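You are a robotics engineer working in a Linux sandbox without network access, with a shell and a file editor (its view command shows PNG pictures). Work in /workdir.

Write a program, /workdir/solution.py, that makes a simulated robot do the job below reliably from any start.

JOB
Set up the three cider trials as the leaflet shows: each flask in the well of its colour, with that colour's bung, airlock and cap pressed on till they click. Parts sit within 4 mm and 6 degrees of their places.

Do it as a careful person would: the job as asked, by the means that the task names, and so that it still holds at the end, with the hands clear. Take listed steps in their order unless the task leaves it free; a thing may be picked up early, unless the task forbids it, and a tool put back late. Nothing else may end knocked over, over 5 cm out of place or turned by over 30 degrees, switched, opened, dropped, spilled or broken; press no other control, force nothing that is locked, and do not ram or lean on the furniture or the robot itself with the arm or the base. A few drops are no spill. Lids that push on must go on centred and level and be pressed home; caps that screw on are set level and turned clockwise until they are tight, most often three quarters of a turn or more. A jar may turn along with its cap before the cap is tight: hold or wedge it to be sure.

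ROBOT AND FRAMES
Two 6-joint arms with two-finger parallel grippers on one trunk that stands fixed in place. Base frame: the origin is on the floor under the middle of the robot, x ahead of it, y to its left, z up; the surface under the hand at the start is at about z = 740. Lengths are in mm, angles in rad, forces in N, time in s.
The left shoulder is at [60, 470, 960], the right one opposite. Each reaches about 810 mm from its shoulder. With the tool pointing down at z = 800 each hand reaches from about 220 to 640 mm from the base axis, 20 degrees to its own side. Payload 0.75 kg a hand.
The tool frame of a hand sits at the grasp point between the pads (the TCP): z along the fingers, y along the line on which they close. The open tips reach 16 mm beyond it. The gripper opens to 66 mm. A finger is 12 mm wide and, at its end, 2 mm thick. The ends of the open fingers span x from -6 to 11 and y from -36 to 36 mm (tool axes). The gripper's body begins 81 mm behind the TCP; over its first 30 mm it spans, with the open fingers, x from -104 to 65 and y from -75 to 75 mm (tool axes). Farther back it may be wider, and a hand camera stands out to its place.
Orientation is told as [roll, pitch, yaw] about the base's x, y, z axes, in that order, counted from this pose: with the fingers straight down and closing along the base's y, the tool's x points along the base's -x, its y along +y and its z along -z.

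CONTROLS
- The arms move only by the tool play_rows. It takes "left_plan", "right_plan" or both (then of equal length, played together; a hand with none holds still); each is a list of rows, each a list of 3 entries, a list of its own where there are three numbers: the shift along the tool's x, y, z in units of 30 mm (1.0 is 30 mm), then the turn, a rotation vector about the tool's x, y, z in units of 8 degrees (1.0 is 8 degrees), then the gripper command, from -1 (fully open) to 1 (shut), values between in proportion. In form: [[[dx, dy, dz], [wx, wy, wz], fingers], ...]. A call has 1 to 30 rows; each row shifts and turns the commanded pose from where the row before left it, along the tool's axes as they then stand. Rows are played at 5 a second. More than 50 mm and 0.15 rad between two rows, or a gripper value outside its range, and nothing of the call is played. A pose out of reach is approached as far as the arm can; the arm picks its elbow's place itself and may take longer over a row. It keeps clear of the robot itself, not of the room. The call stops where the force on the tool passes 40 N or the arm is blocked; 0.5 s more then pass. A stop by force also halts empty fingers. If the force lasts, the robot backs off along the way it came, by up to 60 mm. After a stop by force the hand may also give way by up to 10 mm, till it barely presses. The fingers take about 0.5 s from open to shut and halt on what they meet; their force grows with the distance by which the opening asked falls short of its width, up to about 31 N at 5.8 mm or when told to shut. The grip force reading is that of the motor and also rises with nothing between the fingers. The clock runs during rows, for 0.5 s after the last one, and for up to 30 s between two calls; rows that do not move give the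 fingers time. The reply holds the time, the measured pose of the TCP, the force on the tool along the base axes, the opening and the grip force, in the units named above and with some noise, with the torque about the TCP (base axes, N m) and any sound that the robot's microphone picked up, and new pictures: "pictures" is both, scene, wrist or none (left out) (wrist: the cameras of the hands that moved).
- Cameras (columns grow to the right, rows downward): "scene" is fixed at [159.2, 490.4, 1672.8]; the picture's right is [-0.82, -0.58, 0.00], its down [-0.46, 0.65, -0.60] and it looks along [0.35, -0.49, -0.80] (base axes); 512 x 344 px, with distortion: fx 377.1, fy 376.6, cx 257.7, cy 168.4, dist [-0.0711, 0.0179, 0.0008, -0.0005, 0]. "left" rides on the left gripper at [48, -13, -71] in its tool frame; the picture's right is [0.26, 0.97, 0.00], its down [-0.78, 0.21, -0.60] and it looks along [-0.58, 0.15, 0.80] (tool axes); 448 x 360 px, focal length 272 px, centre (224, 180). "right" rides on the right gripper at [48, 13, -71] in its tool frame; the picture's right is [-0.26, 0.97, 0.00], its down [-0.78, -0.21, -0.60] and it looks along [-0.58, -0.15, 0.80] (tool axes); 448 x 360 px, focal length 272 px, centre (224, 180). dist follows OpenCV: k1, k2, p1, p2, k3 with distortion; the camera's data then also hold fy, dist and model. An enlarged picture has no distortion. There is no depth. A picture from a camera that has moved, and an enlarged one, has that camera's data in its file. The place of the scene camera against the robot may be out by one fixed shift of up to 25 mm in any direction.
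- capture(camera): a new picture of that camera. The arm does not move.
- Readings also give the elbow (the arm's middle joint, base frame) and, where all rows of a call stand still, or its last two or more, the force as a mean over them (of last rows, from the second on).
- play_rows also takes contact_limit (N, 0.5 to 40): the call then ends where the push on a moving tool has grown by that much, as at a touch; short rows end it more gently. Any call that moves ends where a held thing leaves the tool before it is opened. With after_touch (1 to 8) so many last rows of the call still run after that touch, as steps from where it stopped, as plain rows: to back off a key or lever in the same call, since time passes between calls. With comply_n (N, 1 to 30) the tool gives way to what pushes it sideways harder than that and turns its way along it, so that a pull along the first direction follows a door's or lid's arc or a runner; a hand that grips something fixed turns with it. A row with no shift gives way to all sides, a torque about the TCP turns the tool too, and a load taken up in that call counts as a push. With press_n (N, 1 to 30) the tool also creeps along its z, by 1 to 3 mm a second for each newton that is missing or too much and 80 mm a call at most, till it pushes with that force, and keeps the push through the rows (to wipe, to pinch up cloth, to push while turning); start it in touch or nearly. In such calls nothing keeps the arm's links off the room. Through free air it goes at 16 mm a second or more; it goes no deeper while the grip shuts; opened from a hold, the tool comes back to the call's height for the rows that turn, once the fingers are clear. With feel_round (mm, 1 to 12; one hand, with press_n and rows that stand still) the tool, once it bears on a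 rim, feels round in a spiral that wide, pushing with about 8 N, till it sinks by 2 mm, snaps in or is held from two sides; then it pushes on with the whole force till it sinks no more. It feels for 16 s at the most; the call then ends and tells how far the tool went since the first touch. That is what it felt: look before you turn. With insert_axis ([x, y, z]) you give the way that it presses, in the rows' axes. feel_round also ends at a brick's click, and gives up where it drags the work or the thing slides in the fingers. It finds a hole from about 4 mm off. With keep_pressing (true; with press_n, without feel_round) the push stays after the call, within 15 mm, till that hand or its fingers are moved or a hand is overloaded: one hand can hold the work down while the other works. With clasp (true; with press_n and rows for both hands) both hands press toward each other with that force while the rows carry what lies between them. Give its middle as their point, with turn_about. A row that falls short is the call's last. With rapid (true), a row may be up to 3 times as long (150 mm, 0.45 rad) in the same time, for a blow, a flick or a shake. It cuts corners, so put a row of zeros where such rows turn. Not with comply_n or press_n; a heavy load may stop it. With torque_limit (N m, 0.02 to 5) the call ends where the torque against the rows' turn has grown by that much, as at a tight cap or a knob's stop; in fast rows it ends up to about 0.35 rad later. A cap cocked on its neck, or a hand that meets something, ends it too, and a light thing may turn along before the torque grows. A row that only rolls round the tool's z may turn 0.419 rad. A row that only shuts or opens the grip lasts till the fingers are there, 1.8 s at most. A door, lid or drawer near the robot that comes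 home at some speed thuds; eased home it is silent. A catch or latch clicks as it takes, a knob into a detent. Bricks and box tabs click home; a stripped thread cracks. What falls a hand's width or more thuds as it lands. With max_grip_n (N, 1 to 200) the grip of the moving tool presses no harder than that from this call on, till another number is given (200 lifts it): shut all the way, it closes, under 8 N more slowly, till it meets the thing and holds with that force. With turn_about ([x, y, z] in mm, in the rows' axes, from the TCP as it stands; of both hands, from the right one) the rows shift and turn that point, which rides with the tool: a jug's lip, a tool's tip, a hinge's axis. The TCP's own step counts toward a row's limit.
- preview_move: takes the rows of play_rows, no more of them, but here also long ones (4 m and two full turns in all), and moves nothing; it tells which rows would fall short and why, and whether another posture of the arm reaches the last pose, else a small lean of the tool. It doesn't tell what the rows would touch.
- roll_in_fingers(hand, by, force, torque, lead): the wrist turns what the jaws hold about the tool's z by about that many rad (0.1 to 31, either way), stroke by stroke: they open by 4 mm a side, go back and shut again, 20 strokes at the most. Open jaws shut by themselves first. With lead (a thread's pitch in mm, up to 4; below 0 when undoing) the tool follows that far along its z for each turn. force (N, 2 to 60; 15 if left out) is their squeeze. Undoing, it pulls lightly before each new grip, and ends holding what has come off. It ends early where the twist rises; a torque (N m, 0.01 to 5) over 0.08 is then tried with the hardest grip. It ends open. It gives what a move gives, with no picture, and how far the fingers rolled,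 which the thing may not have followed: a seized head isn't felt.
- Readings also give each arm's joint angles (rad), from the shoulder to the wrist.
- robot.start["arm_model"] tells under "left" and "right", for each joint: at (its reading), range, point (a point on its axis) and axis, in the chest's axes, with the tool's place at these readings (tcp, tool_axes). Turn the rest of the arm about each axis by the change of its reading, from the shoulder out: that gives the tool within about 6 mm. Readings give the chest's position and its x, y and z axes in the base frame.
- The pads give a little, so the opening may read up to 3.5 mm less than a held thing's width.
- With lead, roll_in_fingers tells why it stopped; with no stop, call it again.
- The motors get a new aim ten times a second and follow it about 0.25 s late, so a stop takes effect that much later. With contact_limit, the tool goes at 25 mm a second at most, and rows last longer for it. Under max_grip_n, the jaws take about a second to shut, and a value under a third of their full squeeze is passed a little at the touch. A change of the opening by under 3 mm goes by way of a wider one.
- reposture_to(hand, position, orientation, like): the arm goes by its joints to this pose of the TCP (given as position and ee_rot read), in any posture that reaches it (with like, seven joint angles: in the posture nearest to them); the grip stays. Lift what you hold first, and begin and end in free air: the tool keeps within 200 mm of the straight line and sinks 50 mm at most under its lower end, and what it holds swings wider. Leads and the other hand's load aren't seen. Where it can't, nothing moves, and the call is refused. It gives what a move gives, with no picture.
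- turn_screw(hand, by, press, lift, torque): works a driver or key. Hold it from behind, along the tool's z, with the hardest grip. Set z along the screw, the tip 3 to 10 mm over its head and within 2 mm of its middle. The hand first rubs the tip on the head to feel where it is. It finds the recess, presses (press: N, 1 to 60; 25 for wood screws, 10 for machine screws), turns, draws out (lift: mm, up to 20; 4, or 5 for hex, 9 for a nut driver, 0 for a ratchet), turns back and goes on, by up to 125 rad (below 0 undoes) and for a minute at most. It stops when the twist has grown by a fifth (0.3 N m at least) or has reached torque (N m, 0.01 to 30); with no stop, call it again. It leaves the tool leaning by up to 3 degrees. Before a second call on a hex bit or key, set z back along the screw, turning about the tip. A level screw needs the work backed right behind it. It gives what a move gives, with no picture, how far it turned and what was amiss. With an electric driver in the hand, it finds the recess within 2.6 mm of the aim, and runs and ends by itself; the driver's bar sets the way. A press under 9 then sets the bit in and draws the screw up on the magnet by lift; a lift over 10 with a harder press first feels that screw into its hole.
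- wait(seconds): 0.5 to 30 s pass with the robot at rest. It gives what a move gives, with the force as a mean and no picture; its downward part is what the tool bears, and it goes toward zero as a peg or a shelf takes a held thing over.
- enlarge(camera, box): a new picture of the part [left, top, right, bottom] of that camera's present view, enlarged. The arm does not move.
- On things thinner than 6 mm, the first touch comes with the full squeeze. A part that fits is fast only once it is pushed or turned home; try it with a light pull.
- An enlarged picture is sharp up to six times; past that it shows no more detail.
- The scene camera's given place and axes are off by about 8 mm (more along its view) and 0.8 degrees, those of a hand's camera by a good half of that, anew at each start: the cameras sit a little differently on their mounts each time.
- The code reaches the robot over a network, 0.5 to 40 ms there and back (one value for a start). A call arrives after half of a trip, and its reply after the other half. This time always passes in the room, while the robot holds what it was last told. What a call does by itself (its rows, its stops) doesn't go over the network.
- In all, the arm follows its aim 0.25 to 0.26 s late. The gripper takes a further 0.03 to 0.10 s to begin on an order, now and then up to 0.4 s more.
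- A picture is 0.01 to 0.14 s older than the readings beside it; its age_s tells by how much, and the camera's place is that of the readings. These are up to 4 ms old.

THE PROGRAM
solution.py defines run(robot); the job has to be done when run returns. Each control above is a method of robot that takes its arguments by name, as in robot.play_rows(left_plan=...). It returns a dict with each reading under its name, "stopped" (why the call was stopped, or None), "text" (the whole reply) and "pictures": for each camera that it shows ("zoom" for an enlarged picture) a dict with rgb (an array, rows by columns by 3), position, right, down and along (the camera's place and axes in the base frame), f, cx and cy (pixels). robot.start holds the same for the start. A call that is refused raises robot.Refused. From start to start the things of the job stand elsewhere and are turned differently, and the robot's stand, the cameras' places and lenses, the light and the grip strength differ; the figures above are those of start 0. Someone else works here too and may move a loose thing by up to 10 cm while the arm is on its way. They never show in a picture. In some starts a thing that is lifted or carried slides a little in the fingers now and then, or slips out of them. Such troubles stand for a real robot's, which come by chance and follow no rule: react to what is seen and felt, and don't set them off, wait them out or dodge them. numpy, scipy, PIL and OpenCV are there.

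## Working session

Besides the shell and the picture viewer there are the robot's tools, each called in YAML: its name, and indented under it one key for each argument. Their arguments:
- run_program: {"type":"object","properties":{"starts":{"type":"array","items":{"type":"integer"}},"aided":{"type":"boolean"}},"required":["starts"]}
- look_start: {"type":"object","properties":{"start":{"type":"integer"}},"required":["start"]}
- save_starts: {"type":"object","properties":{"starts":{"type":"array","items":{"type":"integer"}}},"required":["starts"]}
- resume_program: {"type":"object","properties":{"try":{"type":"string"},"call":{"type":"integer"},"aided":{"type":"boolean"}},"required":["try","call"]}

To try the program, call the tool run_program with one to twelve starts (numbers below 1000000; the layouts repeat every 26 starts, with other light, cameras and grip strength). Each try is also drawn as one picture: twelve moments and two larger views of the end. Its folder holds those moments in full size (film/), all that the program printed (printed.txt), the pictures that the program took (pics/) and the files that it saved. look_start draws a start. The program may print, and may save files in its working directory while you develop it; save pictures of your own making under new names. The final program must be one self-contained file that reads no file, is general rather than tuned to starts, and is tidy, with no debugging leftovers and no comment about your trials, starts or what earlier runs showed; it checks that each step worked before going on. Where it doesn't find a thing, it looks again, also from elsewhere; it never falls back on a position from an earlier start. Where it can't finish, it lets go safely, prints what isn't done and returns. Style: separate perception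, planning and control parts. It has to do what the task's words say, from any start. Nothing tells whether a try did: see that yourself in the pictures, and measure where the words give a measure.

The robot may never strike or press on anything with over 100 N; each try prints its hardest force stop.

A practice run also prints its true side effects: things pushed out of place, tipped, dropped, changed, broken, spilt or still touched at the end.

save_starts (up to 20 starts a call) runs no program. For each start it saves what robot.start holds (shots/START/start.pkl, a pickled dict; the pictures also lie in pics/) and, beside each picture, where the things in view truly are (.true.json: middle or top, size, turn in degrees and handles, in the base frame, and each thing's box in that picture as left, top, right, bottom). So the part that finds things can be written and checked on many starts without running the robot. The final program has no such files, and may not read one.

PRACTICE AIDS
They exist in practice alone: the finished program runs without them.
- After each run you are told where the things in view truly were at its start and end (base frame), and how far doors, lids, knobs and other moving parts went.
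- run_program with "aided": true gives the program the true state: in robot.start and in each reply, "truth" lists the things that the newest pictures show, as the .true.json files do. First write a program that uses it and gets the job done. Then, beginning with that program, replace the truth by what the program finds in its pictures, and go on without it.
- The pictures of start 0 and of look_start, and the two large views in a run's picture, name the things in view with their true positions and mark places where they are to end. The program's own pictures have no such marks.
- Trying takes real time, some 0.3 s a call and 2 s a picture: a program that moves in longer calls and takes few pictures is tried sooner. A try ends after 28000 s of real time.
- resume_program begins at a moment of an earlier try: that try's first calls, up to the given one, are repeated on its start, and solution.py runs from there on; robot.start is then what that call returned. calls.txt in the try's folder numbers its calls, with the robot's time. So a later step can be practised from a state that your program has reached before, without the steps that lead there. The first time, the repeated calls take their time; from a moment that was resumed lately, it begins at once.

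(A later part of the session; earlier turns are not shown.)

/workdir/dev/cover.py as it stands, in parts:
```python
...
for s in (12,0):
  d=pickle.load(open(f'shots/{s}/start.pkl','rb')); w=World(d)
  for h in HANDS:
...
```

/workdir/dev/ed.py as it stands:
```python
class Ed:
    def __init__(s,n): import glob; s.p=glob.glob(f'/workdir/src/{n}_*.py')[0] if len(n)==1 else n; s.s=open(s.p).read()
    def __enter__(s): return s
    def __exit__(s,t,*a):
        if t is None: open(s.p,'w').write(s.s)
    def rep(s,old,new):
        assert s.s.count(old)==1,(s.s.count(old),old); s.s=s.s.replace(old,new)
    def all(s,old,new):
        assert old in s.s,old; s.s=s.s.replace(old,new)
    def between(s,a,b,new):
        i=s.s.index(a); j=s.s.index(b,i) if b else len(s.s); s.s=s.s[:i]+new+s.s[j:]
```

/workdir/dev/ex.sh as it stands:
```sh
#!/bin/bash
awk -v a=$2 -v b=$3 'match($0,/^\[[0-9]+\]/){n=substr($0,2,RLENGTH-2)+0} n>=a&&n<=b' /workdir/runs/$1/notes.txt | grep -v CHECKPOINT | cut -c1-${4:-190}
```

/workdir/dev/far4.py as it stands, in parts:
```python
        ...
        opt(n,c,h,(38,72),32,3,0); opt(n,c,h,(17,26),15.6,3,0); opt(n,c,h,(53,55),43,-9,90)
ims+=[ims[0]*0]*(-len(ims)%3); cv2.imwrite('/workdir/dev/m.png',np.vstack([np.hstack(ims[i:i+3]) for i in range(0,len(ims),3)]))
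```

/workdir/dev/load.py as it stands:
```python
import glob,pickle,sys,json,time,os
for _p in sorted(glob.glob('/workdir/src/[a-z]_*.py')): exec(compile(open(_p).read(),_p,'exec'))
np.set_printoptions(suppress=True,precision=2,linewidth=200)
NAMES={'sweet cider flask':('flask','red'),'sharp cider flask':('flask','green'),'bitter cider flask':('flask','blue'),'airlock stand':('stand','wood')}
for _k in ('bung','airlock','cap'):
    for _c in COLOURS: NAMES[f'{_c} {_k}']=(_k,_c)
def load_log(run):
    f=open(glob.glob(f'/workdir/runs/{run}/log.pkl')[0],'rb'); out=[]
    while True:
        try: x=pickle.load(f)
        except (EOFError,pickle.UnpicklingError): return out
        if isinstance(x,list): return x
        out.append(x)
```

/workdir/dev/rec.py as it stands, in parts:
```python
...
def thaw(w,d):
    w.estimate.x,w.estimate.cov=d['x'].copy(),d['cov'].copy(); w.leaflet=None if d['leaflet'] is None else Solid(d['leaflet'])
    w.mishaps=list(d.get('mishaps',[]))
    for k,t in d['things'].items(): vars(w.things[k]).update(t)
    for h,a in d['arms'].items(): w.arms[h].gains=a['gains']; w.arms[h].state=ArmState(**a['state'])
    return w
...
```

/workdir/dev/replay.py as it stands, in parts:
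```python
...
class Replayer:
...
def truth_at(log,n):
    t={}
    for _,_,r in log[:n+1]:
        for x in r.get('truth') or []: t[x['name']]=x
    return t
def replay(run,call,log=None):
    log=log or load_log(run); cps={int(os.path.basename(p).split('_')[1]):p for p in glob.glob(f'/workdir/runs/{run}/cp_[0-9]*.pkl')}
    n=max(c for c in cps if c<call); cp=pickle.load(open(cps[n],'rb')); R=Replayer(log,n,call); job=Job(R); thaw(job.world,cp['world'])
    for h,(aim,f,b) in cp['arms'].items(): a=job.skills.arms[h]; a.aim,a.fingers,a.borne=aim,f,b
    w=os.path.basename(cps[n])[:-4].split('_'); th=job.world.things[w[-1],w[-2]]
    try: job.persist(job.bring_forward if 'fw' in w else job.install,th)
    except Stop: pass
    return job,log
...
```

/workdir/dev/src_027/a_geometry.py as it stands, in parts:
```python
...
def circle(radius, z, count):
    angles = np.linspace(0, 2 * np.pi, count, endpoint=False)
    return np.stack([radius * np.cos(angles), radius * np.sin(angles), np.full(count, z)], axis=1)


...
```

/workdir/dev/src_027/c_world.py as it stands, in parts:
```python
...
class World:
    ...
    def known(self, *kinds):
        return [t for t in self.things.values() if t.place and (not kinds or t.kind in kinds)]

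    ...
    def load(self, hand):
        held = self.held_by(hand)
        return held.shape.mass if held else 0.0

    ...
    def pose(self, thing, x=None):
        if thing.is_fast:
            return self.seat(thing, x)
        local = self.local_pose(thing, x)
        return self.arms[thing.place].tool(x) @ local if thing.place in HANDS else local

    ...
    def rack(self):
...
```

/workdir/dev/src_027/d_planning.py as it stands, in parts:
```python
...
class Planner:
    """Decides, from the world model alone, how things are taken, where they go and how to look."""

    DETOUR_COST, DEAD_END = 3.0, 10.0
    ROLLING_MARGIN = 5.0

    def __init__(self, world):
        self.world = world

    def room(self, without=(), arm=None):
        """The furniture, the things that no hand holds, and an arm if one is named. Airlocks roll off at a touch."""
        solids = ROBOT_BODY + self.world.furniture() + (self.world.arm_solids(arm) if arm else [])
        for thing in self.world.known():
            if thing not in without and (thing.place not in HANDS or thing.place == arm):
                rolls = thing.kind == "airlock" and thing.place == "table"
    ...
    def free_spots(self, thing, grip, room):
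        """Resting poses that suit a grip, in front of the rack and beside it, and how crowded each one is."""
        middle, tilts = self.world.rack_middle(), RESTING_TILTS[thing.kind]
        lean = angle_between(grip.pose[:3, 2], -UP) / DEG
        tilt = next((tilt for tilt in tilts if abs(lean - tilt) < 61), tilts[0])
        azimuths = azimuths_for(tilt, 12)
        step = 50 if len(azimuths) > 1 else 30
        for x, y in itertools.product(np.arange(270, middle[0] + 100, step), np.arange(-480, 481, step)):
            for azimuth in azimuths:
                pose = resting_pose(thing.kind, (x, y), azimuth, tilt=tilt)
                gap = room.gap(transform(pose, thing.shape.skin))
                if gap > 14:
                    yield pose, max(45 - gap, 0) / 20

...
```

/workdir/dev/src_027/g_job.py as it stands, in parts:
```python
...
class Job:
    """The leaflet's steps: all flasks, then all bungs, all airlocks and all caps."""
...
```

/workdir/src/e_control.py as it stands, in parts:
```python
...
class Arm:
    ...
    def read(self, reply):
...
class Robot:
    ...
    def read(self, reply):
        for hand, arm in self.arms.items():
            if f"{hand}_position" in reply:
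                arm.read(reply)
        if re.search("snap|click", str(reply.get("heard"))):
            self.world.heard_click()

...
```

```bash
cd /workdir; cat src/e_control.py; sed -n 86,125p runs/027_start42/notes.txt | cut -c1-260
```

```text
# ======================================================================================
# Control
# ======================================================================================

class Setback(Exception):
    """A step did not work out; it may be tried again."""


class Arm:
    """Moves one arm. Its aim, the commanded posture, runs ahead of the joints by their sag and friction."""

    OWN_SAG = np.array([0, 3.6, 1.5, 28, 5.9, 0]) * 1e-3
    LOAD_SAG = np.array([0, 4.7, 6.0, 60, 19, 0]) * 1e-3
    FRICTION = np.array([4.5, 1.3, 3.3, 1.3, 1.5, 4.0]) * 1e-3
    FRICTION_PER_TORQUE = np.array([0, 1.6, 0.7, 0, 0, 0]) * 1e-3

    def __init__(self, robot, hand):
        self.robot, self.world, self.hand = robot, robot.world, hand
        self.model = self.world.arms[hand]
        self.kinematics = self.model.kinematics
        self.aim, self.borne, self.fingers = None, 0.0, -1.0

    @property
    def q(self):
        return self.model.state.q

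    @property
    def opening(self):
        return self.model.state.opening

    def read(self, reply):
        q = self.kinematics.solve(read_pose(reply, self.hand))
        rough = self.kinematics.from_reading(reply[f"{self.hand}_joint angles"])
        if not np.abs(q - rough).max() < 0.03:
            q = rough
        if self.aim is None:
            self.aim = self.aim_at_rest(q, self.borne)
        self.model.take(ArmState(q, reply[f"{self.hand}_opening"], self.kinematics.gravity(q, self.borne)))

    # ---- the joints' softness

    def aim_at_rest(self, q, load):
        """The aim that would hold the posture if there were no friction."""
        own = self.kinematics.gravity(q, 0.0)
        return q - self.OWN_SAG * own - self.LOAD_SAG * (self.kinematics.gravity(q, load) - own)

    def friction(self, q):
        """How far the aim must run ahead of each joint before that moves."""
        return self.FRICTION + self.FRICTION_PER_TORQUE * np.abs(self.kinematics.gravity(q, self.borne))

    def lag(self):
        return self.aim - self.aim_at_rest(self.q, self.borne)

    # ---- rows

    def row(self, step=np.eye(4)):
        return [(step[:3, 3] / 30).tolist(), (rotation_vector(step) / (8 * DEG)).round(8).tolist(), self.fingers]

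    def rows_through(self, aims):
        poses, rows = self.kinematics.forward(aims), []
        for before, after in zip(poses, poses[1:]):
            step = inverse(before) @ after
            parts = int(max(norm(step[:3, 3]) / 48, norm(rotation_vector(step)) / 0.145)) + 1
            stations = [blend(before, after, share) for share in np.linspace(0, 1, parts + 1)]
            rows += [self.row(inverse(a) @ b) for a, b in zip(stations, stations[1:])]
        return rows + [self.row()]

    def play(self, aims):
        """Takes the aim through these, and notices if the arm is stopped or a held thing is gone."""
        aims = np.array([self.aim, *aims])
        if np.isnan(aims).any():
            raise Setback(f"the {self.hand} hand cannot reach that far")
        rows = self.rows_through(aims)
        for part in np.array_split(np.arange(len(rows)), -(-len(rows) // 30)):
            reply = self.robot.call("play_rows", **{f"{self.hand}_plan": [rows[i] for i in part]}, pictures="none")
            held = self.world.held_by(self.hand)
            if held and self.opening < 3:
                self.world.lost(held)
                self.borne, self.aim = 0.0, self.aim_at_rest(self.q, 0.0)
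                raise Setback(f"the {held} slipped out of the fingers")
            if reply["stopped"]:
                self.aim = self.aim_at_rest(self.q, self.borne)
                raise Setback(f"the {self.hand} hand was stopped: {reply['stopped']}")
        self.aim = aims[-1]

    def set_opening(self, opening):
        self.fingers = float(np.clip(1 - 2 * opening / FULL_OPENING, -1, 1))
        self.play([])

    # ---- moves by the joints

    def without_turn(self, aims, point):
        """Aims with the tool's axes as they are commanded now, which take the point where the given ones do."""
        axes = self.kinematics.forward(self.aim)[:3, :3]
        _, wrists, _, tools = self.kinematics.links(np.array(aims))
        poses = make_pose(wrists + self.kinematics.hand * axes[:, 2], axes)
        return self.kinematics.solve(shifted(poses, transform(tools[-1], point) - transform(poses[-1], point)))

    def follow(self, path, push=None, point=None):
        """Goes through joint readings: in free air, or in touch and bearing down with the push.

        If only a point of the tool matters, the rows are mere shifts, which repeat far better than turns.
        """
        lag, aims = self.lag(), []
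        self.borne = self.world.load(self.hand) - (push or 0) / GRAVITY
        for before, q in zip([self.q, *path], path):
            lag = np.clip(lag + 6 * (q - before), -self.friction(q), self.friction(q))
            aims.append(self.aim_at_rest(q, self.borne) + lag)
        self.play(aims if point is None else self.without_turn(aims, point))
        if push is None:
            # A joint that has just run trails by its friction, any other by no more; the rest is the model's error.
            friction = self.friction(self.q)
            lag = np.where(np.abs(lag) > 0.9 * friction, lag, self.lag().clip(-friction, friction))
            self.aim = self.aim_at_rest(self.q, self.borne) + lag

    def paced(self, start, poses, pace):
        """Joint readings from the start through true poses, at most pace mm apart, eased in and out."""
        corners = np.vstack([start, self.model.reading_for(np.array(poses), self.world.load(self.hand))])
        if np.isnan(corners).any():
            raise Setback(f"the {self.hand} hand cannot reach that far")
        effort = np.cumsum([0, *(self.kinematics.efforts(corners, lever=300) + 1e-6)])
        count = int(effort[-1] / pace) + 1
        speed = np.convolve(np.ones(count), np.ones(3 if count > 2 else 1))
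        stations = np.cumsum(speed) / speed.sum() * effort[-1]
        return [*np.column_stack([np.interp(stations, effort, joint) for joint in corners.T])]

    def travel(self, legs):
        """Goes along the legs of a path; each is a row of true postures."""
        path, pace = [self.q], 30 if self.world.held_by(self.hand) else 45
        for leg in legs:
            path += self.paced(path[-1], self.kinematics.forward(leg[1:]), pace)
        self.follow(path[1:])

    def slide(self, goal, push=None):
        """Goes straight to a true pose."""
        start = self.model.tool()
        count = int(norm(goal[:3, 3] - start[:3, 3]) / 25) + 1
        poses = [blend(start, goal, (i + 1) / count) for i in range(count)]
        self.follow(self.paced(self.q, poses, pace=12), push)

    def back_out(self, distance):
        """Raises the open hand along its pads."""
        self.get_to(backed_out(self.model.tool(), distance))

    def rise(self, height):
        self.get_to(shifted(self.model.tool(), UP * height))

    def get_to(self, goal):
        """Slides to a pose, and once more if a push that was left over has used up much of the way."""
        self.slide(goal)
        if norm(goal[:3, 3] - self.model.tool()[:3, 3]) > 12:
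            self.slide(goal)

    def relax(self):
        """Stops pushing and stops bearing, and stays where it is."""
        self.borne = 0.0
        self.play([self.aim_at_rest(self.q, 0.0)])

    # ---- fine moves

    def unturned(self, goal, point):
        """The tool with its axes as they are, and with one of its points where the goal has it."""
        tool = self.model.tool()
        return shifted(tool, transform(goal, point) - transform(tool, point))

    def shift(self, goal, point, push):
        """Takes a point of the tool to where the goal has it."""
        self.follow(self.paced(self.q, [self.unturned(goal, point)], pace=12), push, point)

    def run_in(self, goal):
        """The shift to a pose a little above the goal, from which waist, shoulder and elbow all have
        some way to run, the last two in the sense in which they would go on downwards."""
        size = 2.0 if self.borne > 0.2 else 1.0
        starts = shifted(backed_out(goal, 6 * size), circle(2.2 * size, 0, 24))
        q = self.kinematics.solve(goal)
        strokes = ((q - self.kinematics.solve(starts)) / self.friction(q))[:, :3]
        strokes *= np.sign(q - self.kinematics.solve(shifted(goal, UP)))[:3] * [0, 1, 1] + [1, 0, 0]
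        strokes[:, 0] = np.abs(strokes[:, 0])
        return starts[np.nan_to_num(strokes.min(axis=1), nan=-9).argmax(), :3, 3] - goal[:3, 3]

    def settle(self, goal, point, tolerance):
        """Comes down to a true pose till a point of the tool is within the tolerance of its place there.

        Each try takes the same run-in, so that friction holds the joints back alike and the miss can be made good.
        """
        run_in = self.run_in(goal)
        if norm(rotation_vector(goal @ inverse(self.model.tool()))) > 2 * DEG:
            self.slide(shifted(goal, run_in))
        held_up = []
        for allowance in (1, 1, 1, 1.2, 1.5, 2):
            end, path = self.unturned(goal, point), [self.q]
            for share in (1, 1, 0.6, 0.25, 0):
                path += self.paced(path[-1], [shifted(end, share * run_in)], pace=12)
            self.follow(path[1:], point=point)
            miss = transform(goal, point) - transform(self.model.tool(), point)
            held_up.append(miss[2] < -3)
            if norm(miss / tolerance) < allowance or sum(held_up[-2:]) == 2:
                break
        if norm(miss / tolerance) > 2.5:
            raise Setback(f"the {self.hand} hand does not get where it is sent")


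class Robot:
    """The two arms and their cameras; every reply goes into the world model."""

    def __init__(self, robot, world):
        self.robot, self.world = robot, world
        self.arms = {hand: Arm(self, hand) for hand in HANDS}
        self.read(robot.start)

    def read(self, reply):
        for hand, arm in self.arms.items():
            if f"{hand}_position" in reply:
                arm.read(reply)
        if re.search("snap|click", str(reply.get("heard"))):
            self.world.heard_click()

    def call(self, control, **arguments):
        try:
            reply = getattr(self.robot, control)(**arguments)
        except self.robot.Refused as refusal:
            raise Setback(f"{control} was refused: {refusal}") from refusal
        self.read(reply)
        return reply

    def picture(self, hand, window=None):
        """A new picture of a hand's camera, or an enlarged one of a window of its view."""
        if window is None:
            data = self.call("capture", camera=hand)["pictures"][hand]
        else:
            data = self.call("enlarge", camera=hand, box=window)["pictures"]["zoom"]
        return Picture(hand, data, {name: arm.state for name, arm in self.world.arms.items()})
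[93] relax right F [-0.5 -0.3 -0.9]
[94] open right 66 -> 65.3
[95] slide right off [ 0.11  0.89 -0.12] [ 0.14 -0.02 -0.57] F [ 0.2 -0.2 -2.8] push None
[96] open right 66 -> 65.3
=== forward red airlock t=264s
CHECKPOINT 96_fw_red_airlock after call 96
[98] travel left n=2 to [704. 106. 823.] z [ 0.61 -0.62 -0.5 ] off [-1.19 -2.67  1.18] [-0.52  0.37 -0.13]
[99] around left ra+
[100] close left red airlock=True  red airlock: est-true [-3.2  -3.98 -0.49] tilt est 89.5 true 90 over seat [ 214.98  222.76 -125.4 ] true rel [ 239. -133.    2.] est rel [ 236.82 -136.58    0.9 ]
take red airlock left cost 6.96 widths [ 7.6  13.13] sq False q [-0.45  1.19  0.79 -0.42  0.34 -1.04] open 25 at [705. 131. 755.] z [ 0.61 -0.45 -0.66]
[101] open left 25 -> 26.0
[102] travel left n=2 to [677. 150. 790.] z [ 0.61 -0.44 -0.66] off [1.68 0.73 0.55] [ 0.24 -0.17  0.19]
[104] slide left off [-0.97 -0.39 -1.93] [0.28 0.01 0.01] F [-4.8  2.2  2.2] push None
[106] settle left miss [-0.74 -0.41  0.7 ] F [-6.6  1.2  1.6] bend 0.59
[107] open left 0 -> 6.4
[108] slide left off [-0.19 -0.7   0.59] [-0.48 -0.06  0.01] F [ 6.7 -2.9 -3. ] push None
set_down red airlock at [420. 470. 756.]
[109] travel left n=1 to [425. 471. 804.] z [ 0.14 -0.11 -0.98] off [-0.52  0.93 -2.03] [ 0.46  0.02 -0.05]
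[110] slide left off [ 2.1  -0.35  1.21] [-0.23 -0.18 -0.09] F [1.4 0.6 0.7] push None
[111] slide left off [-1.81  0.31 -0.75] [ 0.24  0.37 -0.36] F [ 0.4 -0.2  1.1] push 1.6962
[112] relax left F [ 0.6 -0.3 -0.2]
[113] heard thud stopped None
[113] open left 66 -> 65.4
[114] heard thud, thud stopped None
[114] slide left off [-2.45  0.2  -0.57] [0.07 0.29 0.05] F [-1.1 -0.4 -1.6] push None
[115] open left 66 -> 65.4
=== install green flask t=300s
CHECKPOINT 115_green_flask after call 115
[116] travel right n=1 to [ 563. -592.  850.] z [ 0.  0. -1.] off [0.38 0.64 0.36] [ 0.15 -0.23  0.  ]
[117] around right gf+
[118] close right green flask=True  green flask: est-true [-10.31  -4.17   0.1 ] tilt est 0.2 true 0 over seat [ 166.03 -396.52   -9.8 ]
take green flask right cost 0.23 widths [36 36] sq True q [-0.22  0.73  1.19  0.04  0.79 -0.1 ] open 66 at [ 655. -598.  740.] z [ 0.42 -0.06 -0.91]
[119] open right 66 -> 65.3
[120] travel right n=2 to [ 660. -595.  904.] z [ 0.42 -0.06 -0.9 ] off [2.48 3.01 2.9 ] [-0.04 -0.12  0.42]
[122] slide right off [-1.05 -0.9  -0.96] [-0.02 -0.24 -0.3 ] F [ 1.  -1.1  1.3] push None
[124] settle right miss [-0.84 -0.53 -1.1 ] F [-1.7 -0.1  0.5] bend 1.00
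[125] open right 0 -> 34.7
[126] slide right off [ 1.06 -0.35  1.5 ] [-0.07 -0.28  0.06] F [ 0.5 -1.  -8.1] push None
put_home green flask cost 0.36 open 66 z [ 0.37  0.21 -0.91]
[127] travel right n=2 to [ 493. -201.  925.] z [ 0.37  0.21 -0.9 ] off [ 1.92 -0.82  1.48] [ 0.16 -0.27 -0.22]
```

```bash
cd /workdir; cat dev/replay.py | head -120; cat dev/rec.py | head -150; ls runs/027_start42 | head -30; ls runs/027_start42/film
```

```text
# replay(run, call): the Job as it stood right before that call, by re-running that run's code on the logged replies
import glob,pickle,sys,os,re as _re
_src=os.environ.get('SRC','src')
for _p in sorted(glob.glob(f'/workdir/{_src}/[a-z]_*.py')): exec(compile(open(_p).read(),_p,'exec'))
exec(open('/workdir/dev/load.py').read().split('\n',2)[2])
exec('def thaw'+open('/workdir/dev/rec.py').read().split('def thaw')[1].split('def rel_err')[0])
class Stop(BaseException): pass
class Replayer:
    class Refused(Exception): pass
    def __init__(s,log,i,end): s.log,s.i,s.end,s.start=log,i,end,log[0][2]
    def __getattr__(s,name):
        def f(**k):
            if s.i+1>=s.end: raise Stop
            s.i+=1; assert s.log[s.i][0]==name,(s.i,name,s.log[s.i][0]); return s.log[s.i][2]
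        return f
def truth_at(log,n):
    t={}
    for _,_,r in log[:n+1]:
        for x in r.get('truth') or []: t[x['name']]=x
    return t
def replay(run,call,log=None):
    log=log or load_log(run); cps={int(os.path.basename(p).split('_')[1]):p for p in glob.glob(f'/workdir/runs/{run}/cp_[0-9]*.pkl')}
    n=max(c for c in cps if c<call); cp=pickle.load(open(cps[n],'rb')); R=Replayer(log,n,call); job=Job(R); thaw(job.world,cp['world'])
    for h,(aim,f,b) in cp['arms'].items(): a=job.skills.arms[h]; a.aim,a.fingers,a.borne=aim,f,b
    w=os.path.basename(cps[n])[:-4].split('_'); th=job.world.things[w[-1],w[-2]]
    try: job.persist(job.bring_forward if 'fw' in w else job.install,th)
    except Stop: pass
    return job,log
def picture_of(job,log,call):
    k,r=log[call][1:]; return Picture(k['camera'],list(r['pictures'].values())[0],{h:a.state for h,a in job.world.arms.items()})
def draw(job,pic,things,k=2):
    w=job.world; pic.sort_colours(w.arms[pic.hand].gains); cam=w.arms[pic.hand].camera(); im=cv2.resize(np.ascontiguousarray(pic.rgb[...,::-1]),None,fx=k,fy=k)
    for t in things:
        m=cv2.resize(pic.masks[t.colour],None,fx=k,fy=k,interpolation=0); im[cv2.morphologyEx(m,cv2.MORPH_GRADIENT,np.ones((2,2)))>0]=(255,255,255)
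        P=w.pose(t); pts,_,ok=outline(t.kind,P,pic,cam,w.with_fingers(w.scene_for(t,pic.hand),pic.hand))
        for p,o in zip(pic.project(cam,transform(P,pts)),ok): cv2.circle(im,(int(p[0]*k),int(p[1]*k)),2,(0,255,255) if o else (255,0,255),-1)
    return im
import pickle, time
np.set_printoptions(suppress=True,precision=2,linewidth=200)
class Recorder:
    def __init__(s,robot):
        s._r=robot; s.start=robot.start; s.Refused=robot.Refused; s.log=[]; s.truth={}; s.f=open('log.pkl','wb'); s.add('start',{},robot.start); s.log[0]=('start',{},robot.start)
    def add(s,name,k,r):
        for t in r.get('truth') or []: s.truth[t['name']]=t
        pickle.dump((name,k,r),s.f); s.f.flush(); s.log.append((name,None,None)); s.last=r if 'left_position' in r else s.last
    def __getattr__(s,name):
        def f(**k):
            r=getattr(s._r,name)(**k); s.add(name,k,r); return r
        return f
    def save(s): s.f.close()
NAMES={'sweet cider flask':('flask','red'),'sharp cider flask':('flask','green'),'bitter cider flask':('flask','blue'),'airlock stand':('stand','wood')}
for _k in ('bung','airlock','cap'):
    for _c in COLOURS: NAMES[f'{_c} {_k}']=(_k,_c)
def note(*a):
    print(*a,file=open('notes.txt','a'))
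def errors(world,truth):
    out=[]
    for n,t in truth.items():
        if n not in NAMES: continue
        th=world.things[NAMES[n]]
        if not th.place: out.append(f'{th}:MISSING'); continue
        P=world.pose(th); c=transform(P,UP*th.shape.height/2); e=c-t['centre']; s=f'{th.colour[0]}{th.kind[0]}:{norm(e):.0f}'
        if th.kind=='airlock' and t['tilt']>45: s+=f'@{(azimuth_of(P[:3,2])/DEG-t["yaw"]+180)%180-90:.0f}'
        out.append(s)
    return ' '.join(out)
def freeze(o):
    "plain-data snapshot of a world"
    w=o
    return dict(mishaps=list(w.mishaps),x=w.estimate.x.copy(),cov=w.estimate.cov.copy(),leaflet=None if w.leaflet is None else w.leaflet.corners,
        things={k:{a:b for a,b in vars(t).items()} for k,t in w.things.items()},
        arms={h:dict(gains=a.gains,state=dict(vars(a.state))) for h,a in w.arms.items()})
def thaw(w,d):
    w.estimate.x,w.estimate.cov=d['x'].copy(),d['cov'].copy(); w.leaflet=None if d['leaflet'] is None else Solid(d['leaflet'])
    w.mishaps=list(d.get('mishaps',[]))
    for k,t in d['things'].items(): vars(w.things[k]).update(t)
    for h,a in d['arms'].items(): w.arms[h].gains=a['gains']; w.arms[h].state=ArmState(**a['state'])
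    return w
def rel_err(world,truth,thing):
    "estimated and true offset of a thing's middle from its support's"
    def name(t): return next((n for n,k in NAMES.items() if k==(t.kind,t.colour)),None)
    def mid(t): return transform(world.pose(t),UP*t.shape.height/2)
    s=world.support(thing); t=truth.get(name(thing)); u=truth.get(name(s))
    out=f'{thing}: est-true {mid(thing)-t["centre"]} tilt est {angle_between(world.pose(thing)[:3,2],UP)/DEG:.1f} true {t["tilt"]} over seat {world.pose(thing)[:3,3]-world.seat(thing)[:3,3]}' if t else ''
    if t and u: out+=f' true rel {np.array(t["centre"])-u["centre"]} est rel {mid(thing)-mid(s)}'
    return out
def checkpoint(sk,robot,name,**extra):
    pickle.dump(dict(world=freeze(sk.world),arms={h:(a.aim,a.fingers,a.borne) for h,a in sk.arms.items()},start=vars(robot).get('first') or robot.log[0][2],**extra),open(f'cp_{name}.pkl','wb'))
    note('CHECKPOINT',name,'after call',len(robot.log)-1)
def trace(cls,name,fmt):
    f=getattr(cls,name)
    def g(s,*a,**k):
        r=f(s,*a,**k); note(f'[{len(REC.log)-1}]',fmt(s,r,*a,**k)); return r
    setattr(cls,name,g)
def off(s,goal):
    T=s.model.tool(); return f'{T[:3,3]-goal[:3,3]} {rotation_vector(T@inverse(goal))/DEG}'
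def F(s): return np.array(REC.last[s.hand+'_force'])
trace(Arm,'slide',lambda s,r,goal,push=None,**k:f'slide {s.hand} off {off(s,goal)} F {F(s)} push {push}')
trace(Arm,'shift',lambda s,r,goal,point,push:f'slide {s.hand} off {transform(s.model.tool(),point)-transform(goal,point)} F {F(s)} push {push}')
trace(Arm,'travel',lambda s,r,ps,**k:f'travel {s.hand} n={len(ps)} to {s.model.tool()[:3,3].round()} z {s.model.tool()[:3,2]} off {off(s,s.kinematics.forward(ps[-1][-1]))}')
trace(Arm,'set_opening',lambda s,r,o,**k:f'open {s.hand} {o:.0f} -> {s.opening}')
trace(Arm,'relax',lambda s,r:f'relax {s.hand} F {F(s)}')
_settle,_follow=Arm.settle,Arm.follow
def _n(s,goal,point,tol):
    def f(s,*a,**k):
        _follow(s,*a,**k); note(f'[{len(REC.log)-1}] settle {s.hand} miss {transform(s.model.tool(),point)-transform(goal,point)} F {F(s)} bend {s.q[2]-s.kinematics.crank:.2f}')
    Arm.follow=f
    try: _settle(s,goal,point,tol)
    finally: Arm.follow=_follow
Arm.settle=_n
trace(Skills,'look_closely',lambda s,r,h,ts,**k:f'close {h} '+' | '.join(f'{t}={v}' for t,v in r.items())+'  '+(rel_err(s.world,REC.truth,ts[0]) if ts[0].place and ts[0].kind in STACK and s.world.support(ts[0]).place else ''))
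trace(Skills,'look_around',lambda s,r,h:f'around {h} '+' '.join(f'{t.colour[0]}{t.kind[0]}{"+" if v else "-"}' for t,v in r.items() if v is not None))
def resume(robot,path):
    cp=pickle.load(open(path,'rb'))
    now=robot.start; robot.first=cp['start']; robot.start=cp['start']
    sk=Skills(robot); thaw(sk.world,cp['world'])
    for h,(lag,f,*b) in cp['arms'].items(): sk.arms[h].aim,sk.arms[h].fingers,sk.arms[h].borne=lag,f,(b or [0.0])[0]
    robot.start=now; sk.robot.read(now)
    return sk,cp
def said(r):
    "the reply's text without the routine readings"
    return ' / '.join(l for l in r['text'].split('\n') if not any(l.startswith(p) for p in ('left_','right_','chest','clock')))[:400]
calls.txt
cp_115_green_flask.pkl
cp_147_red_flask.pkl
cp_180_blue_flask.pkl
cp_214_green_bung.pkl
cp_249_red_bung.pkl
cp_283_blue_bung.pkl
cp_316_green_airlock.pkl
cp_349_red_airlock.pkl
cp_37_fw_blue_cap.pkl
cp_394_red_airlock.pkl
cp_438_red_airlock.pkl
cp_479_red_airlock.pkl
cp_519_red_airlock.pkl
cp_561_red_airlock.pkl
cp_57_fw_green_bung.pkl
cp_602_red_airlock.pkl
cp_645_blue_airlock.pkl
cp_680_green_cap.pkl
cp_719_blue_cap.pkl
cp_77_fw_blue_airlock.pkl
cp_96_fw_red_airlock.pkl
cp_survey.pkl
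film
film.png
log.pkl
notes.txt
pics
printed.txt
solution.py
00_0s.png
01_39s.png
02_92s.png
03_124s.png
04_190s.png
05_268s.png
06_374s.png
07_518s.png
08_718s.png
09_842s.png
10_991s.png
11_1142s.png
```

View /workdir/runs/027_start42/film.png

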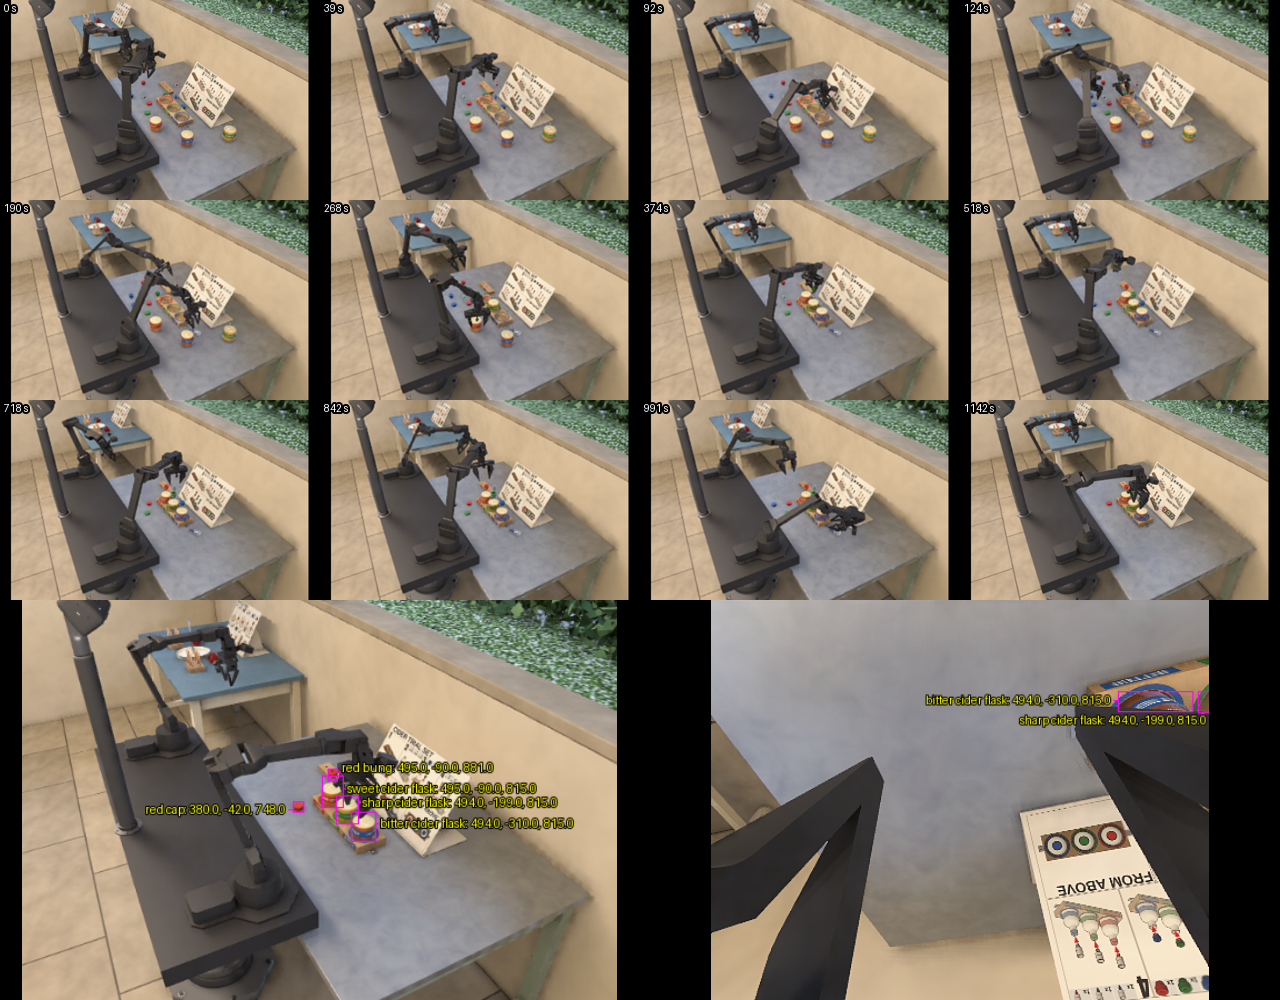

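```bash
cd /workdir; ls shots | tr '\n' ' '; ls shots/0 shots/0/pics; python - <<'E'
import json,glob,numpy as np
for s in range(26):
    fs=glob.glob(f'shots/{s}/pics/*scene.true.json')
    if not fs: print(s,'none'); continue
    t=json.load(open(fs[0]))
    L=t if isinstance(t,list) else t.get('things',t)
    if s==0: print([x['name'] for x in L])
    c=np.array([x['centre'] for x in L if 'centre' in x])
    names=[x['name'] for x in L if 'centre' in x]
    r=[x for x in L if 'rack' in x['name']]
    print(s,'n',len(c),'x',c[:,0].min(),c[:,0].max(),'y',c[:,1].min(),c[:,1].max(), [ (x['name'],x.get('centre')) for x in r])
E
```

```text
0 1 10 11 12 13 14 15 16 17 18 19 2 20 21 22 23 24 25 3 4 5 6 7 8 9 shots/0:
pics
start.pkl

shots/0/pics:
000_left.json
000_left.png
000_left.true.json
000_right.json
000_right.png
000_right.true.json
000_scene.json
000_scene.png
000_scene.true.json
['sweet cider flask', 'sharp cider flask', 'bitter cider flask', 'red bung', 'red airlock', 'red cap', 'green bung', 'green airlock', 'green cap', 'blue bung', 'blue airlock', 'blue cap', 'airlock stand']
0 n 13 x 313.0 659.0 y -478.0 412.0 []
1 n 14 x 274.0 728.0 y -402.0 452.0 []
2 n 14 x 282.0 800.0 y -497.0 375.0 []
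3 n 13 x 295.0 752.0 y -335.0 571.0 []
4 n 13 x 292.0 655.0 y -296.0 441.0 []
5 n 14 x 241.0 791.0 y -411.0 314.0 []
6 n 12 x 334.0 668.0 y -373.0 422.0 []
7 n 13 x 282.0 728.0 y -529.0 371.0 []
8 n 12 x 289.0 743.0 y -212.0 616.0 []
9 n 12 x 304.0 674.0 y -355.0 434.0 []
10 n 12 x 233.0 712.0 y -404.0 422.0 []
11 n 13 x 306.0 751.0 y -400.0 383.0 []
12 n 12 x 328.0 743.0 y -619.0 238.0 []
13 n 12 x 327.0 652.0 y -552.0 277.0 []
14 n 13 x 279.0 684.0 y -402.0 343.0 []
15 n 14 x 256.0 771.0 y -247.0 445.0 []
16 n 14 x 294.0 716.0 y -594.0 233.0 []
17 n 13 x 289.0 765.0 y -233.0 568.0 []
18 n 14 x 272.0 777.0 y -407.0 427.0 []
19 n 13 x 307.0 727.0 y -337.0 471.0 []
20 n 13 x 328.0 682.0 y -446.0 358.0 []
21 n 12 x 298.0 703.0 y -350.0 429.0 []
22 n 13 x 333.0 714.0 y -398.0 328.0 []
23 n 12 x 223.0 712.0 y -355.0 431.0 []
24 n 13 x 290.0 682.0 y -410.0 349.0 []
25 n 14 x 304.0 756.0 y -400.0 509.0 []
```

```bash
cd /workdir; python - <<'E'
import json,glob,numpy as np,cv2,pickle
tiles=[]
for s in range(26):
    st=pickle.load(open(f'shots/{s}/start.pkl','rb')); p=st['pictures']['scene']
    R=np.column_stack([p['right'],p['down'],p['along']]); pos=np.array(p['position'])
    # top view: x up, y left ; 1 px = 7 mm
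    xs=np.arange(1150,50,-7.); ys=np.arange(1100,-1100,-7.)
    X,Y=np.meshgrid(xs,ys,indexing='ij'); P=np.stack([X,Y,np.full_like(X,740)],-1).reshape(-1,3)
    c=(P-pos)@R
    K=np.array([[p['f'],0,p['cx']],[0,p.get('fy',p['f']),p['cy']],[0,0,1]])
    uv=cv2.projectPoints(c,np.zeros(3),np.zeros(3),K,np.array(p.get('dist',[0]*5),float))[0].reshape(*X.shape,2).astype(np.float32)
    im=cv2.remap(np.ascontiguousarray(p['rgb'][...,::-1]),uv[...,0],uv[...,1],cv2.INTER_LINEAR)
    def px(x,y): return int((1100-y)/7),int((1150-x)/7)
    cv2.rectangle(im,px(270,480),px(600,-480),(0,255,255),1)
    t=json.load(open(f'shots/{s}/pics/000_scene.true.json')); L=t if isinstance(t,list) else t['things']
    for x in L: cv2.circle(im,px(*x['centre'][:2]),2,(255,0,255),-1)
    cv2.putText(im,str(s),(3,14),0,0.5,(0,255,0),2); tiles.append(im)
while len(tiles)%4: tiles.append(np.zeros_like(tiles[0]))
cv2.imwrite('dev/m.png',np.vstack([np.hstack(tiles[i:i+4]) for i in range(0,len(tiles),4)]))
E
```

```text
(no output)
```

View /workdir/dev/m.png

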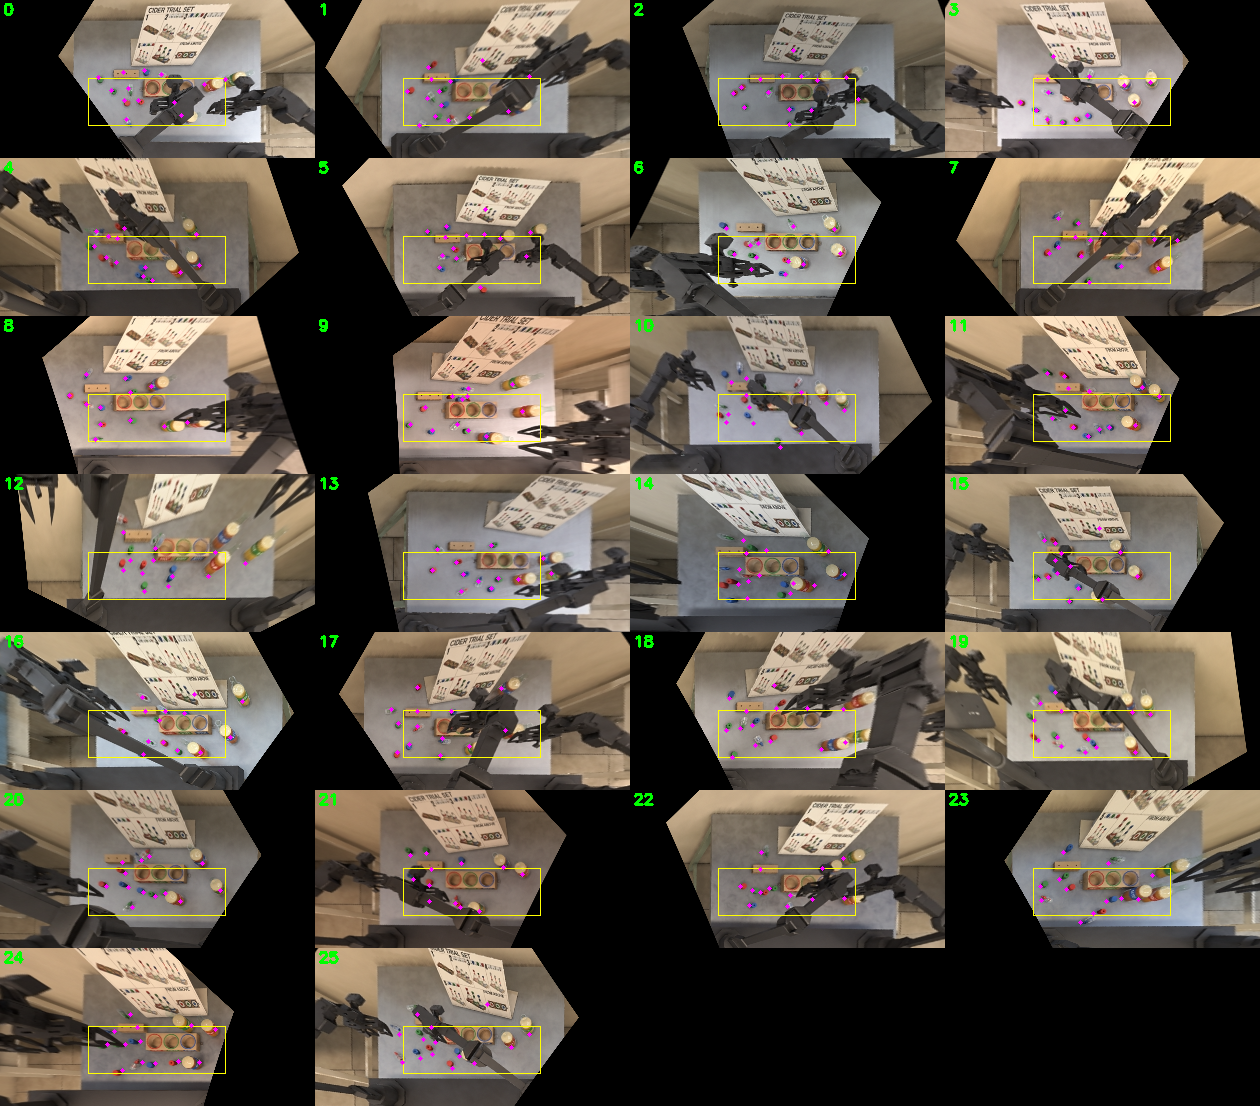

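```bash
cd /workdir; python - <<'E'
exec(open('/workdir/dev/ed.py').read())
with Ed('d') as e:
    e.rep("""        for x, y in itertools.product(np.arange(270, middle[0] + 100, step), np.arange(-480, 481, step)):""",
"""        ys = np.arange(max(middle[1] - self.BESIDE_RACK, -480), min(middle[1] + self.BESIDE_RACK, 480), step)
        for x, y in itertools.product(np.arange(270, middle[0] + 100, step), ys):""")
    e.rep("""    ROLLING_MARGIN = 5.0
""","""    ROLLING_MARGIN = 5.0
    BESIDE_RACK = 430.0  # The table surely reaches this far to either side of the rack's middle.
""")
E
dev/ex.sh 027_start73 286 320 240; grep -n "SETBACK" runs/027_start73/notes.txt
```

```text
[286] open left 66 -> 65.6
[287] travel left n=2 to [518. 417. 814.] z [-0.5   0.51 -0.7 ] off [-1.12  1.23 -1.82] [ 0.03  0.66 -0.25]
[289] slide left off [1.61 0.52 1.34] [-0.08 -0.18  0.  ] F [-4.6  0.9  1.4] push None
[291] settle left miss [1.17 0.69 0.68] F [-5.2  1.1  1.2] bend 0.59
[292] open left 0 -> 33.0
[293] slide left off [-0.37 -0.12 -1.95] [-0.12 -0.04 -0.18] F [ 6.7 -1.6 -2.8] push None
put_home blue bung cost 1.21 open 66 z [ 0.44 -0.55 -0.71]
[294] travel right n=1 to [ 329. -499. 1058.] z [-0.    0.01 -1.  ] off [-0.53  0.69 -1.53] [0.36 0.15 0.31]
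[295] heard None stopped stopped in row 12 (left hand): the held thing left the tool; the commanded pose is now the measured one
[295] SETBACK in put_home: the blue bung slipped out of the fingers
[296] open left 66 -> 66.0
=== install blue bung t=512s
[297] travel left n=1 to [401. 221. 994.] z [-0.27 -0.06 -0.96] off [ 1.5   0.59 -6.38] [0.39 1.39 0.89]
[299] around left rw+ bb+ ga+ ra+ gc+ rc+ ws+
[299] SETBACK in install: no hand can bring the blue bung to its place
=== install blue bung t=529s
[299] SETBACK in install: no hand can bring the blue bung to its place
=== install blue bung t=530s
[299] SETBACK in install: no hand can bring the blue bung to its place
=== install blue bung t=531s
[299] SETBACK in install: no hand can bring the blue bung to its place
=== install blue bung t=533s
[299] SETBACK in install: no hand can bring the blue bung to its place
=== install blue bung t=534s
[299] SETBACK in install: no hand can bring the blue bung to its place
=== install green airlock t=535s
[300] travel left n=1 to [336. 369. 801.] z [-0.86 -0.   -0.51] off [ 1.1  -0.34 -1.68] [-0.07 -0.62  0.13]
[301] around left ga+
[302] close left green airlock=True  green airlock: est-true [-2.62  1.67  0.28] tilt est 89.9 true 90 over seat [-174.45  367.12 -125.11] true rel [-135.  369. -125.] est rel [-136.45  366.94 -125.06]
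take green airlock left cost 0.38 widths [32 32] sq True q [-0.23  0.85  1.53 -0.12  1.55 -0.19] open 66 at [318. 371. 756.] z [-0.71  0.04 -0.71]
[303] open left 66 -> 66.0
[304] travel left n=2 to [377. 372. 798.] z [-0.72  0.04 -0.7 ] off [-1.91  3.53  0.68] [ 0.17  0.74 -0.03]
[306] slide left off [ 0.61 -1.48  0.92] [-0.15 -0.17 -0.09] F [-2.3  0.2  0.9] push None
[308] settle left miss [ 1.05 -1.55 -1.15] F [-3.5  0.5  1.3] bend 1.34
[309] settle left miss [ 1.35 -0.17  0.67] F [-1.3  0.5  2.1] bend 1.34
[310] open left 0 -> 30.6
[311] slide left off [-1.17 -0.11 -1.04] [-0.17  0.11  0.11] F [ 1.3 -0.5 -1.2] push None
put_home green airlock cost 0.66 open 66 z [ 0.47 -0.53 -0.71]
[312] travel left n=2 to [492.   4. 987.] z [ 0.47 -0.53 -0.71] off [-0.31 -0.29 -0.13] [ 0.12 -0.3   0.21]
[313] close left green airlock=True  green airlock: est-true [-1.04  4.06 -1.24] tilt est 0.4 true 1 over seat [ 0.4  -0.8  42.42] true rel [ 0. -1. 82.] est rel [ 0.16 -0.67 80.42]
[314] slide left off [-0.98 -1.37  0.43] [-0.12  0.05 -0.44] F [1.2 0.  1.4] push None
[315] travel right n=1 to [382. -87. 986.] z [ 0.35  0.35 -0.87] off [ 1.4  -0.23  1.16] [-0.18 -0.01  0.37]
[316] around right gw+ rw+ gf+ rf+ gb+ rb+ ga+ gc+ rc+
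[317] close right green airlock=True | green bung=True  green airlock: est-true [-1.05  4.61  0.39] tilt est 0.6 true 1 over seat [-1.19  0.15 31.13] true rel [-1. -1. 69.] est rel [-0.96 -0.19 69.12]
[318] travel right n=3 to [ 514. -120.  924.] z [-0.12  0.5  -0.86] off [-0.28  1.28  0.82] [ 0.81 -0.4  -0.05]
[319] around right gf+ gb+ rb+ bb+ ga+ ra+ bc+ ws+
[320] close right green airlock=True | green bung=True  green airlock: est-true [-1.38  3.34  1.32] tilt est 1.1 true 1 over seat [-2.24 -0.19 30.18] true rel [-1.  0. 67.] est rel [-1.64 -0.66 68.17]
296:[295] SETBACK in put_home: the blue bung slipped out of the fingers
302:[299] SETBACK in install: no hand can bring the blue bung to its place
305:[299] SETBACK in install: no hand can bring the blue bung to its place
308:[299] SETBACK in install: no hand can bring the blue bung to its place
311:[299] SETBACK in install: no hand can bring the blue bung to its place
314:[299] SETBACK in install: no hand can bring the blue bung to its place
317:[299] SETBACK in install: no hand can bring the blue bung to its place
```

```bash
cd /workdir; cat > dev/t73.py <<'E'
import os; os.environ['SRC']='dev/src_027'
exec(open('/workdir/dev/replay.py').read())
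np.set_printoptions(suppress=True,precision=2,linewidth=200)
log=load_log('027_start73')
cps=sorted(glob.glob('runs/027_start73/cp_299*')); print(cps)
cp=pickle.load(open(cps[0],'rb')); R=Replayer(log,299,299); job=Job(R); thaw(job.world,cp['world'])
w=job.world; b=w.things['bung','blue']; print(w.pose(b)); t=truth_at(log,330); print(t['blue bung'])
for th in w.known(): print(th, th.place, w.pose(th)[:3,3])
print(w.rack()[0].corners.min(0),w.rack()[0].corners.max(0))
k,r=log[298][1:]; print(log[298][0],log[299][0])
ims=[list(log[c][2]['pictures'].values())[0]['rgb'] for c in (298,299)]
cv2.imwrite('dev/m.png',np.hstack([cv2.resize(i[...,::-1],(672,540)) for i in ims]))
E
python dev/t73.py
```

```text
['runs/027_start73/cp_299_blue_bung.pkl', 'runs/027_start73/cp_299_green_airlock.pkl']
[[  0.87  -0.01   0.5  532.27]
 [  0.5    0.02  -0.87 224.19]
 [ -0.     1.     0.02 756.74]
 [  0.     0.     0.     1.  ]]
{'name': 'blue bung', 'centre': [544.0, 207.0, 755.0], 'size': [34.0, 32.0, 29.0], 'yaw': 19.0, 'tilt': 68, 'foot_top_z': [735.0, 776.0]}
green well stack [493.43   3.47 771.78]
red well stack [492.51 113.06 771.87]
blue well stack [ 494.15 -106.02  771.95]
green flask stack [492.95   4.01 750.34]
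red flask stack [490.96 113.49 750.18]
blue flask stack [ 493.94 -105.65  749.88]
green bung stack [492.88   3.75 866.84]
red bung stack [490.93 112.97 866.68]
blue bung table [532.27 224.19 756.74]
green airlock table [318.5  370.64 756.32]
red airlock table [387.82 103.97 755.67]
blue airlock table [480.09 552.42 756.07]
green cap table [699.43 326.56 739.59]
red cap table [479.13 299.4  740.04]
blue cap table [361.42  32.73 740.82]
wood stand table [591.17 288.69 749.76]
[ 434.08 -164.45  740.  ] [552.58 171.5  771.  ]
capture enlarge
```

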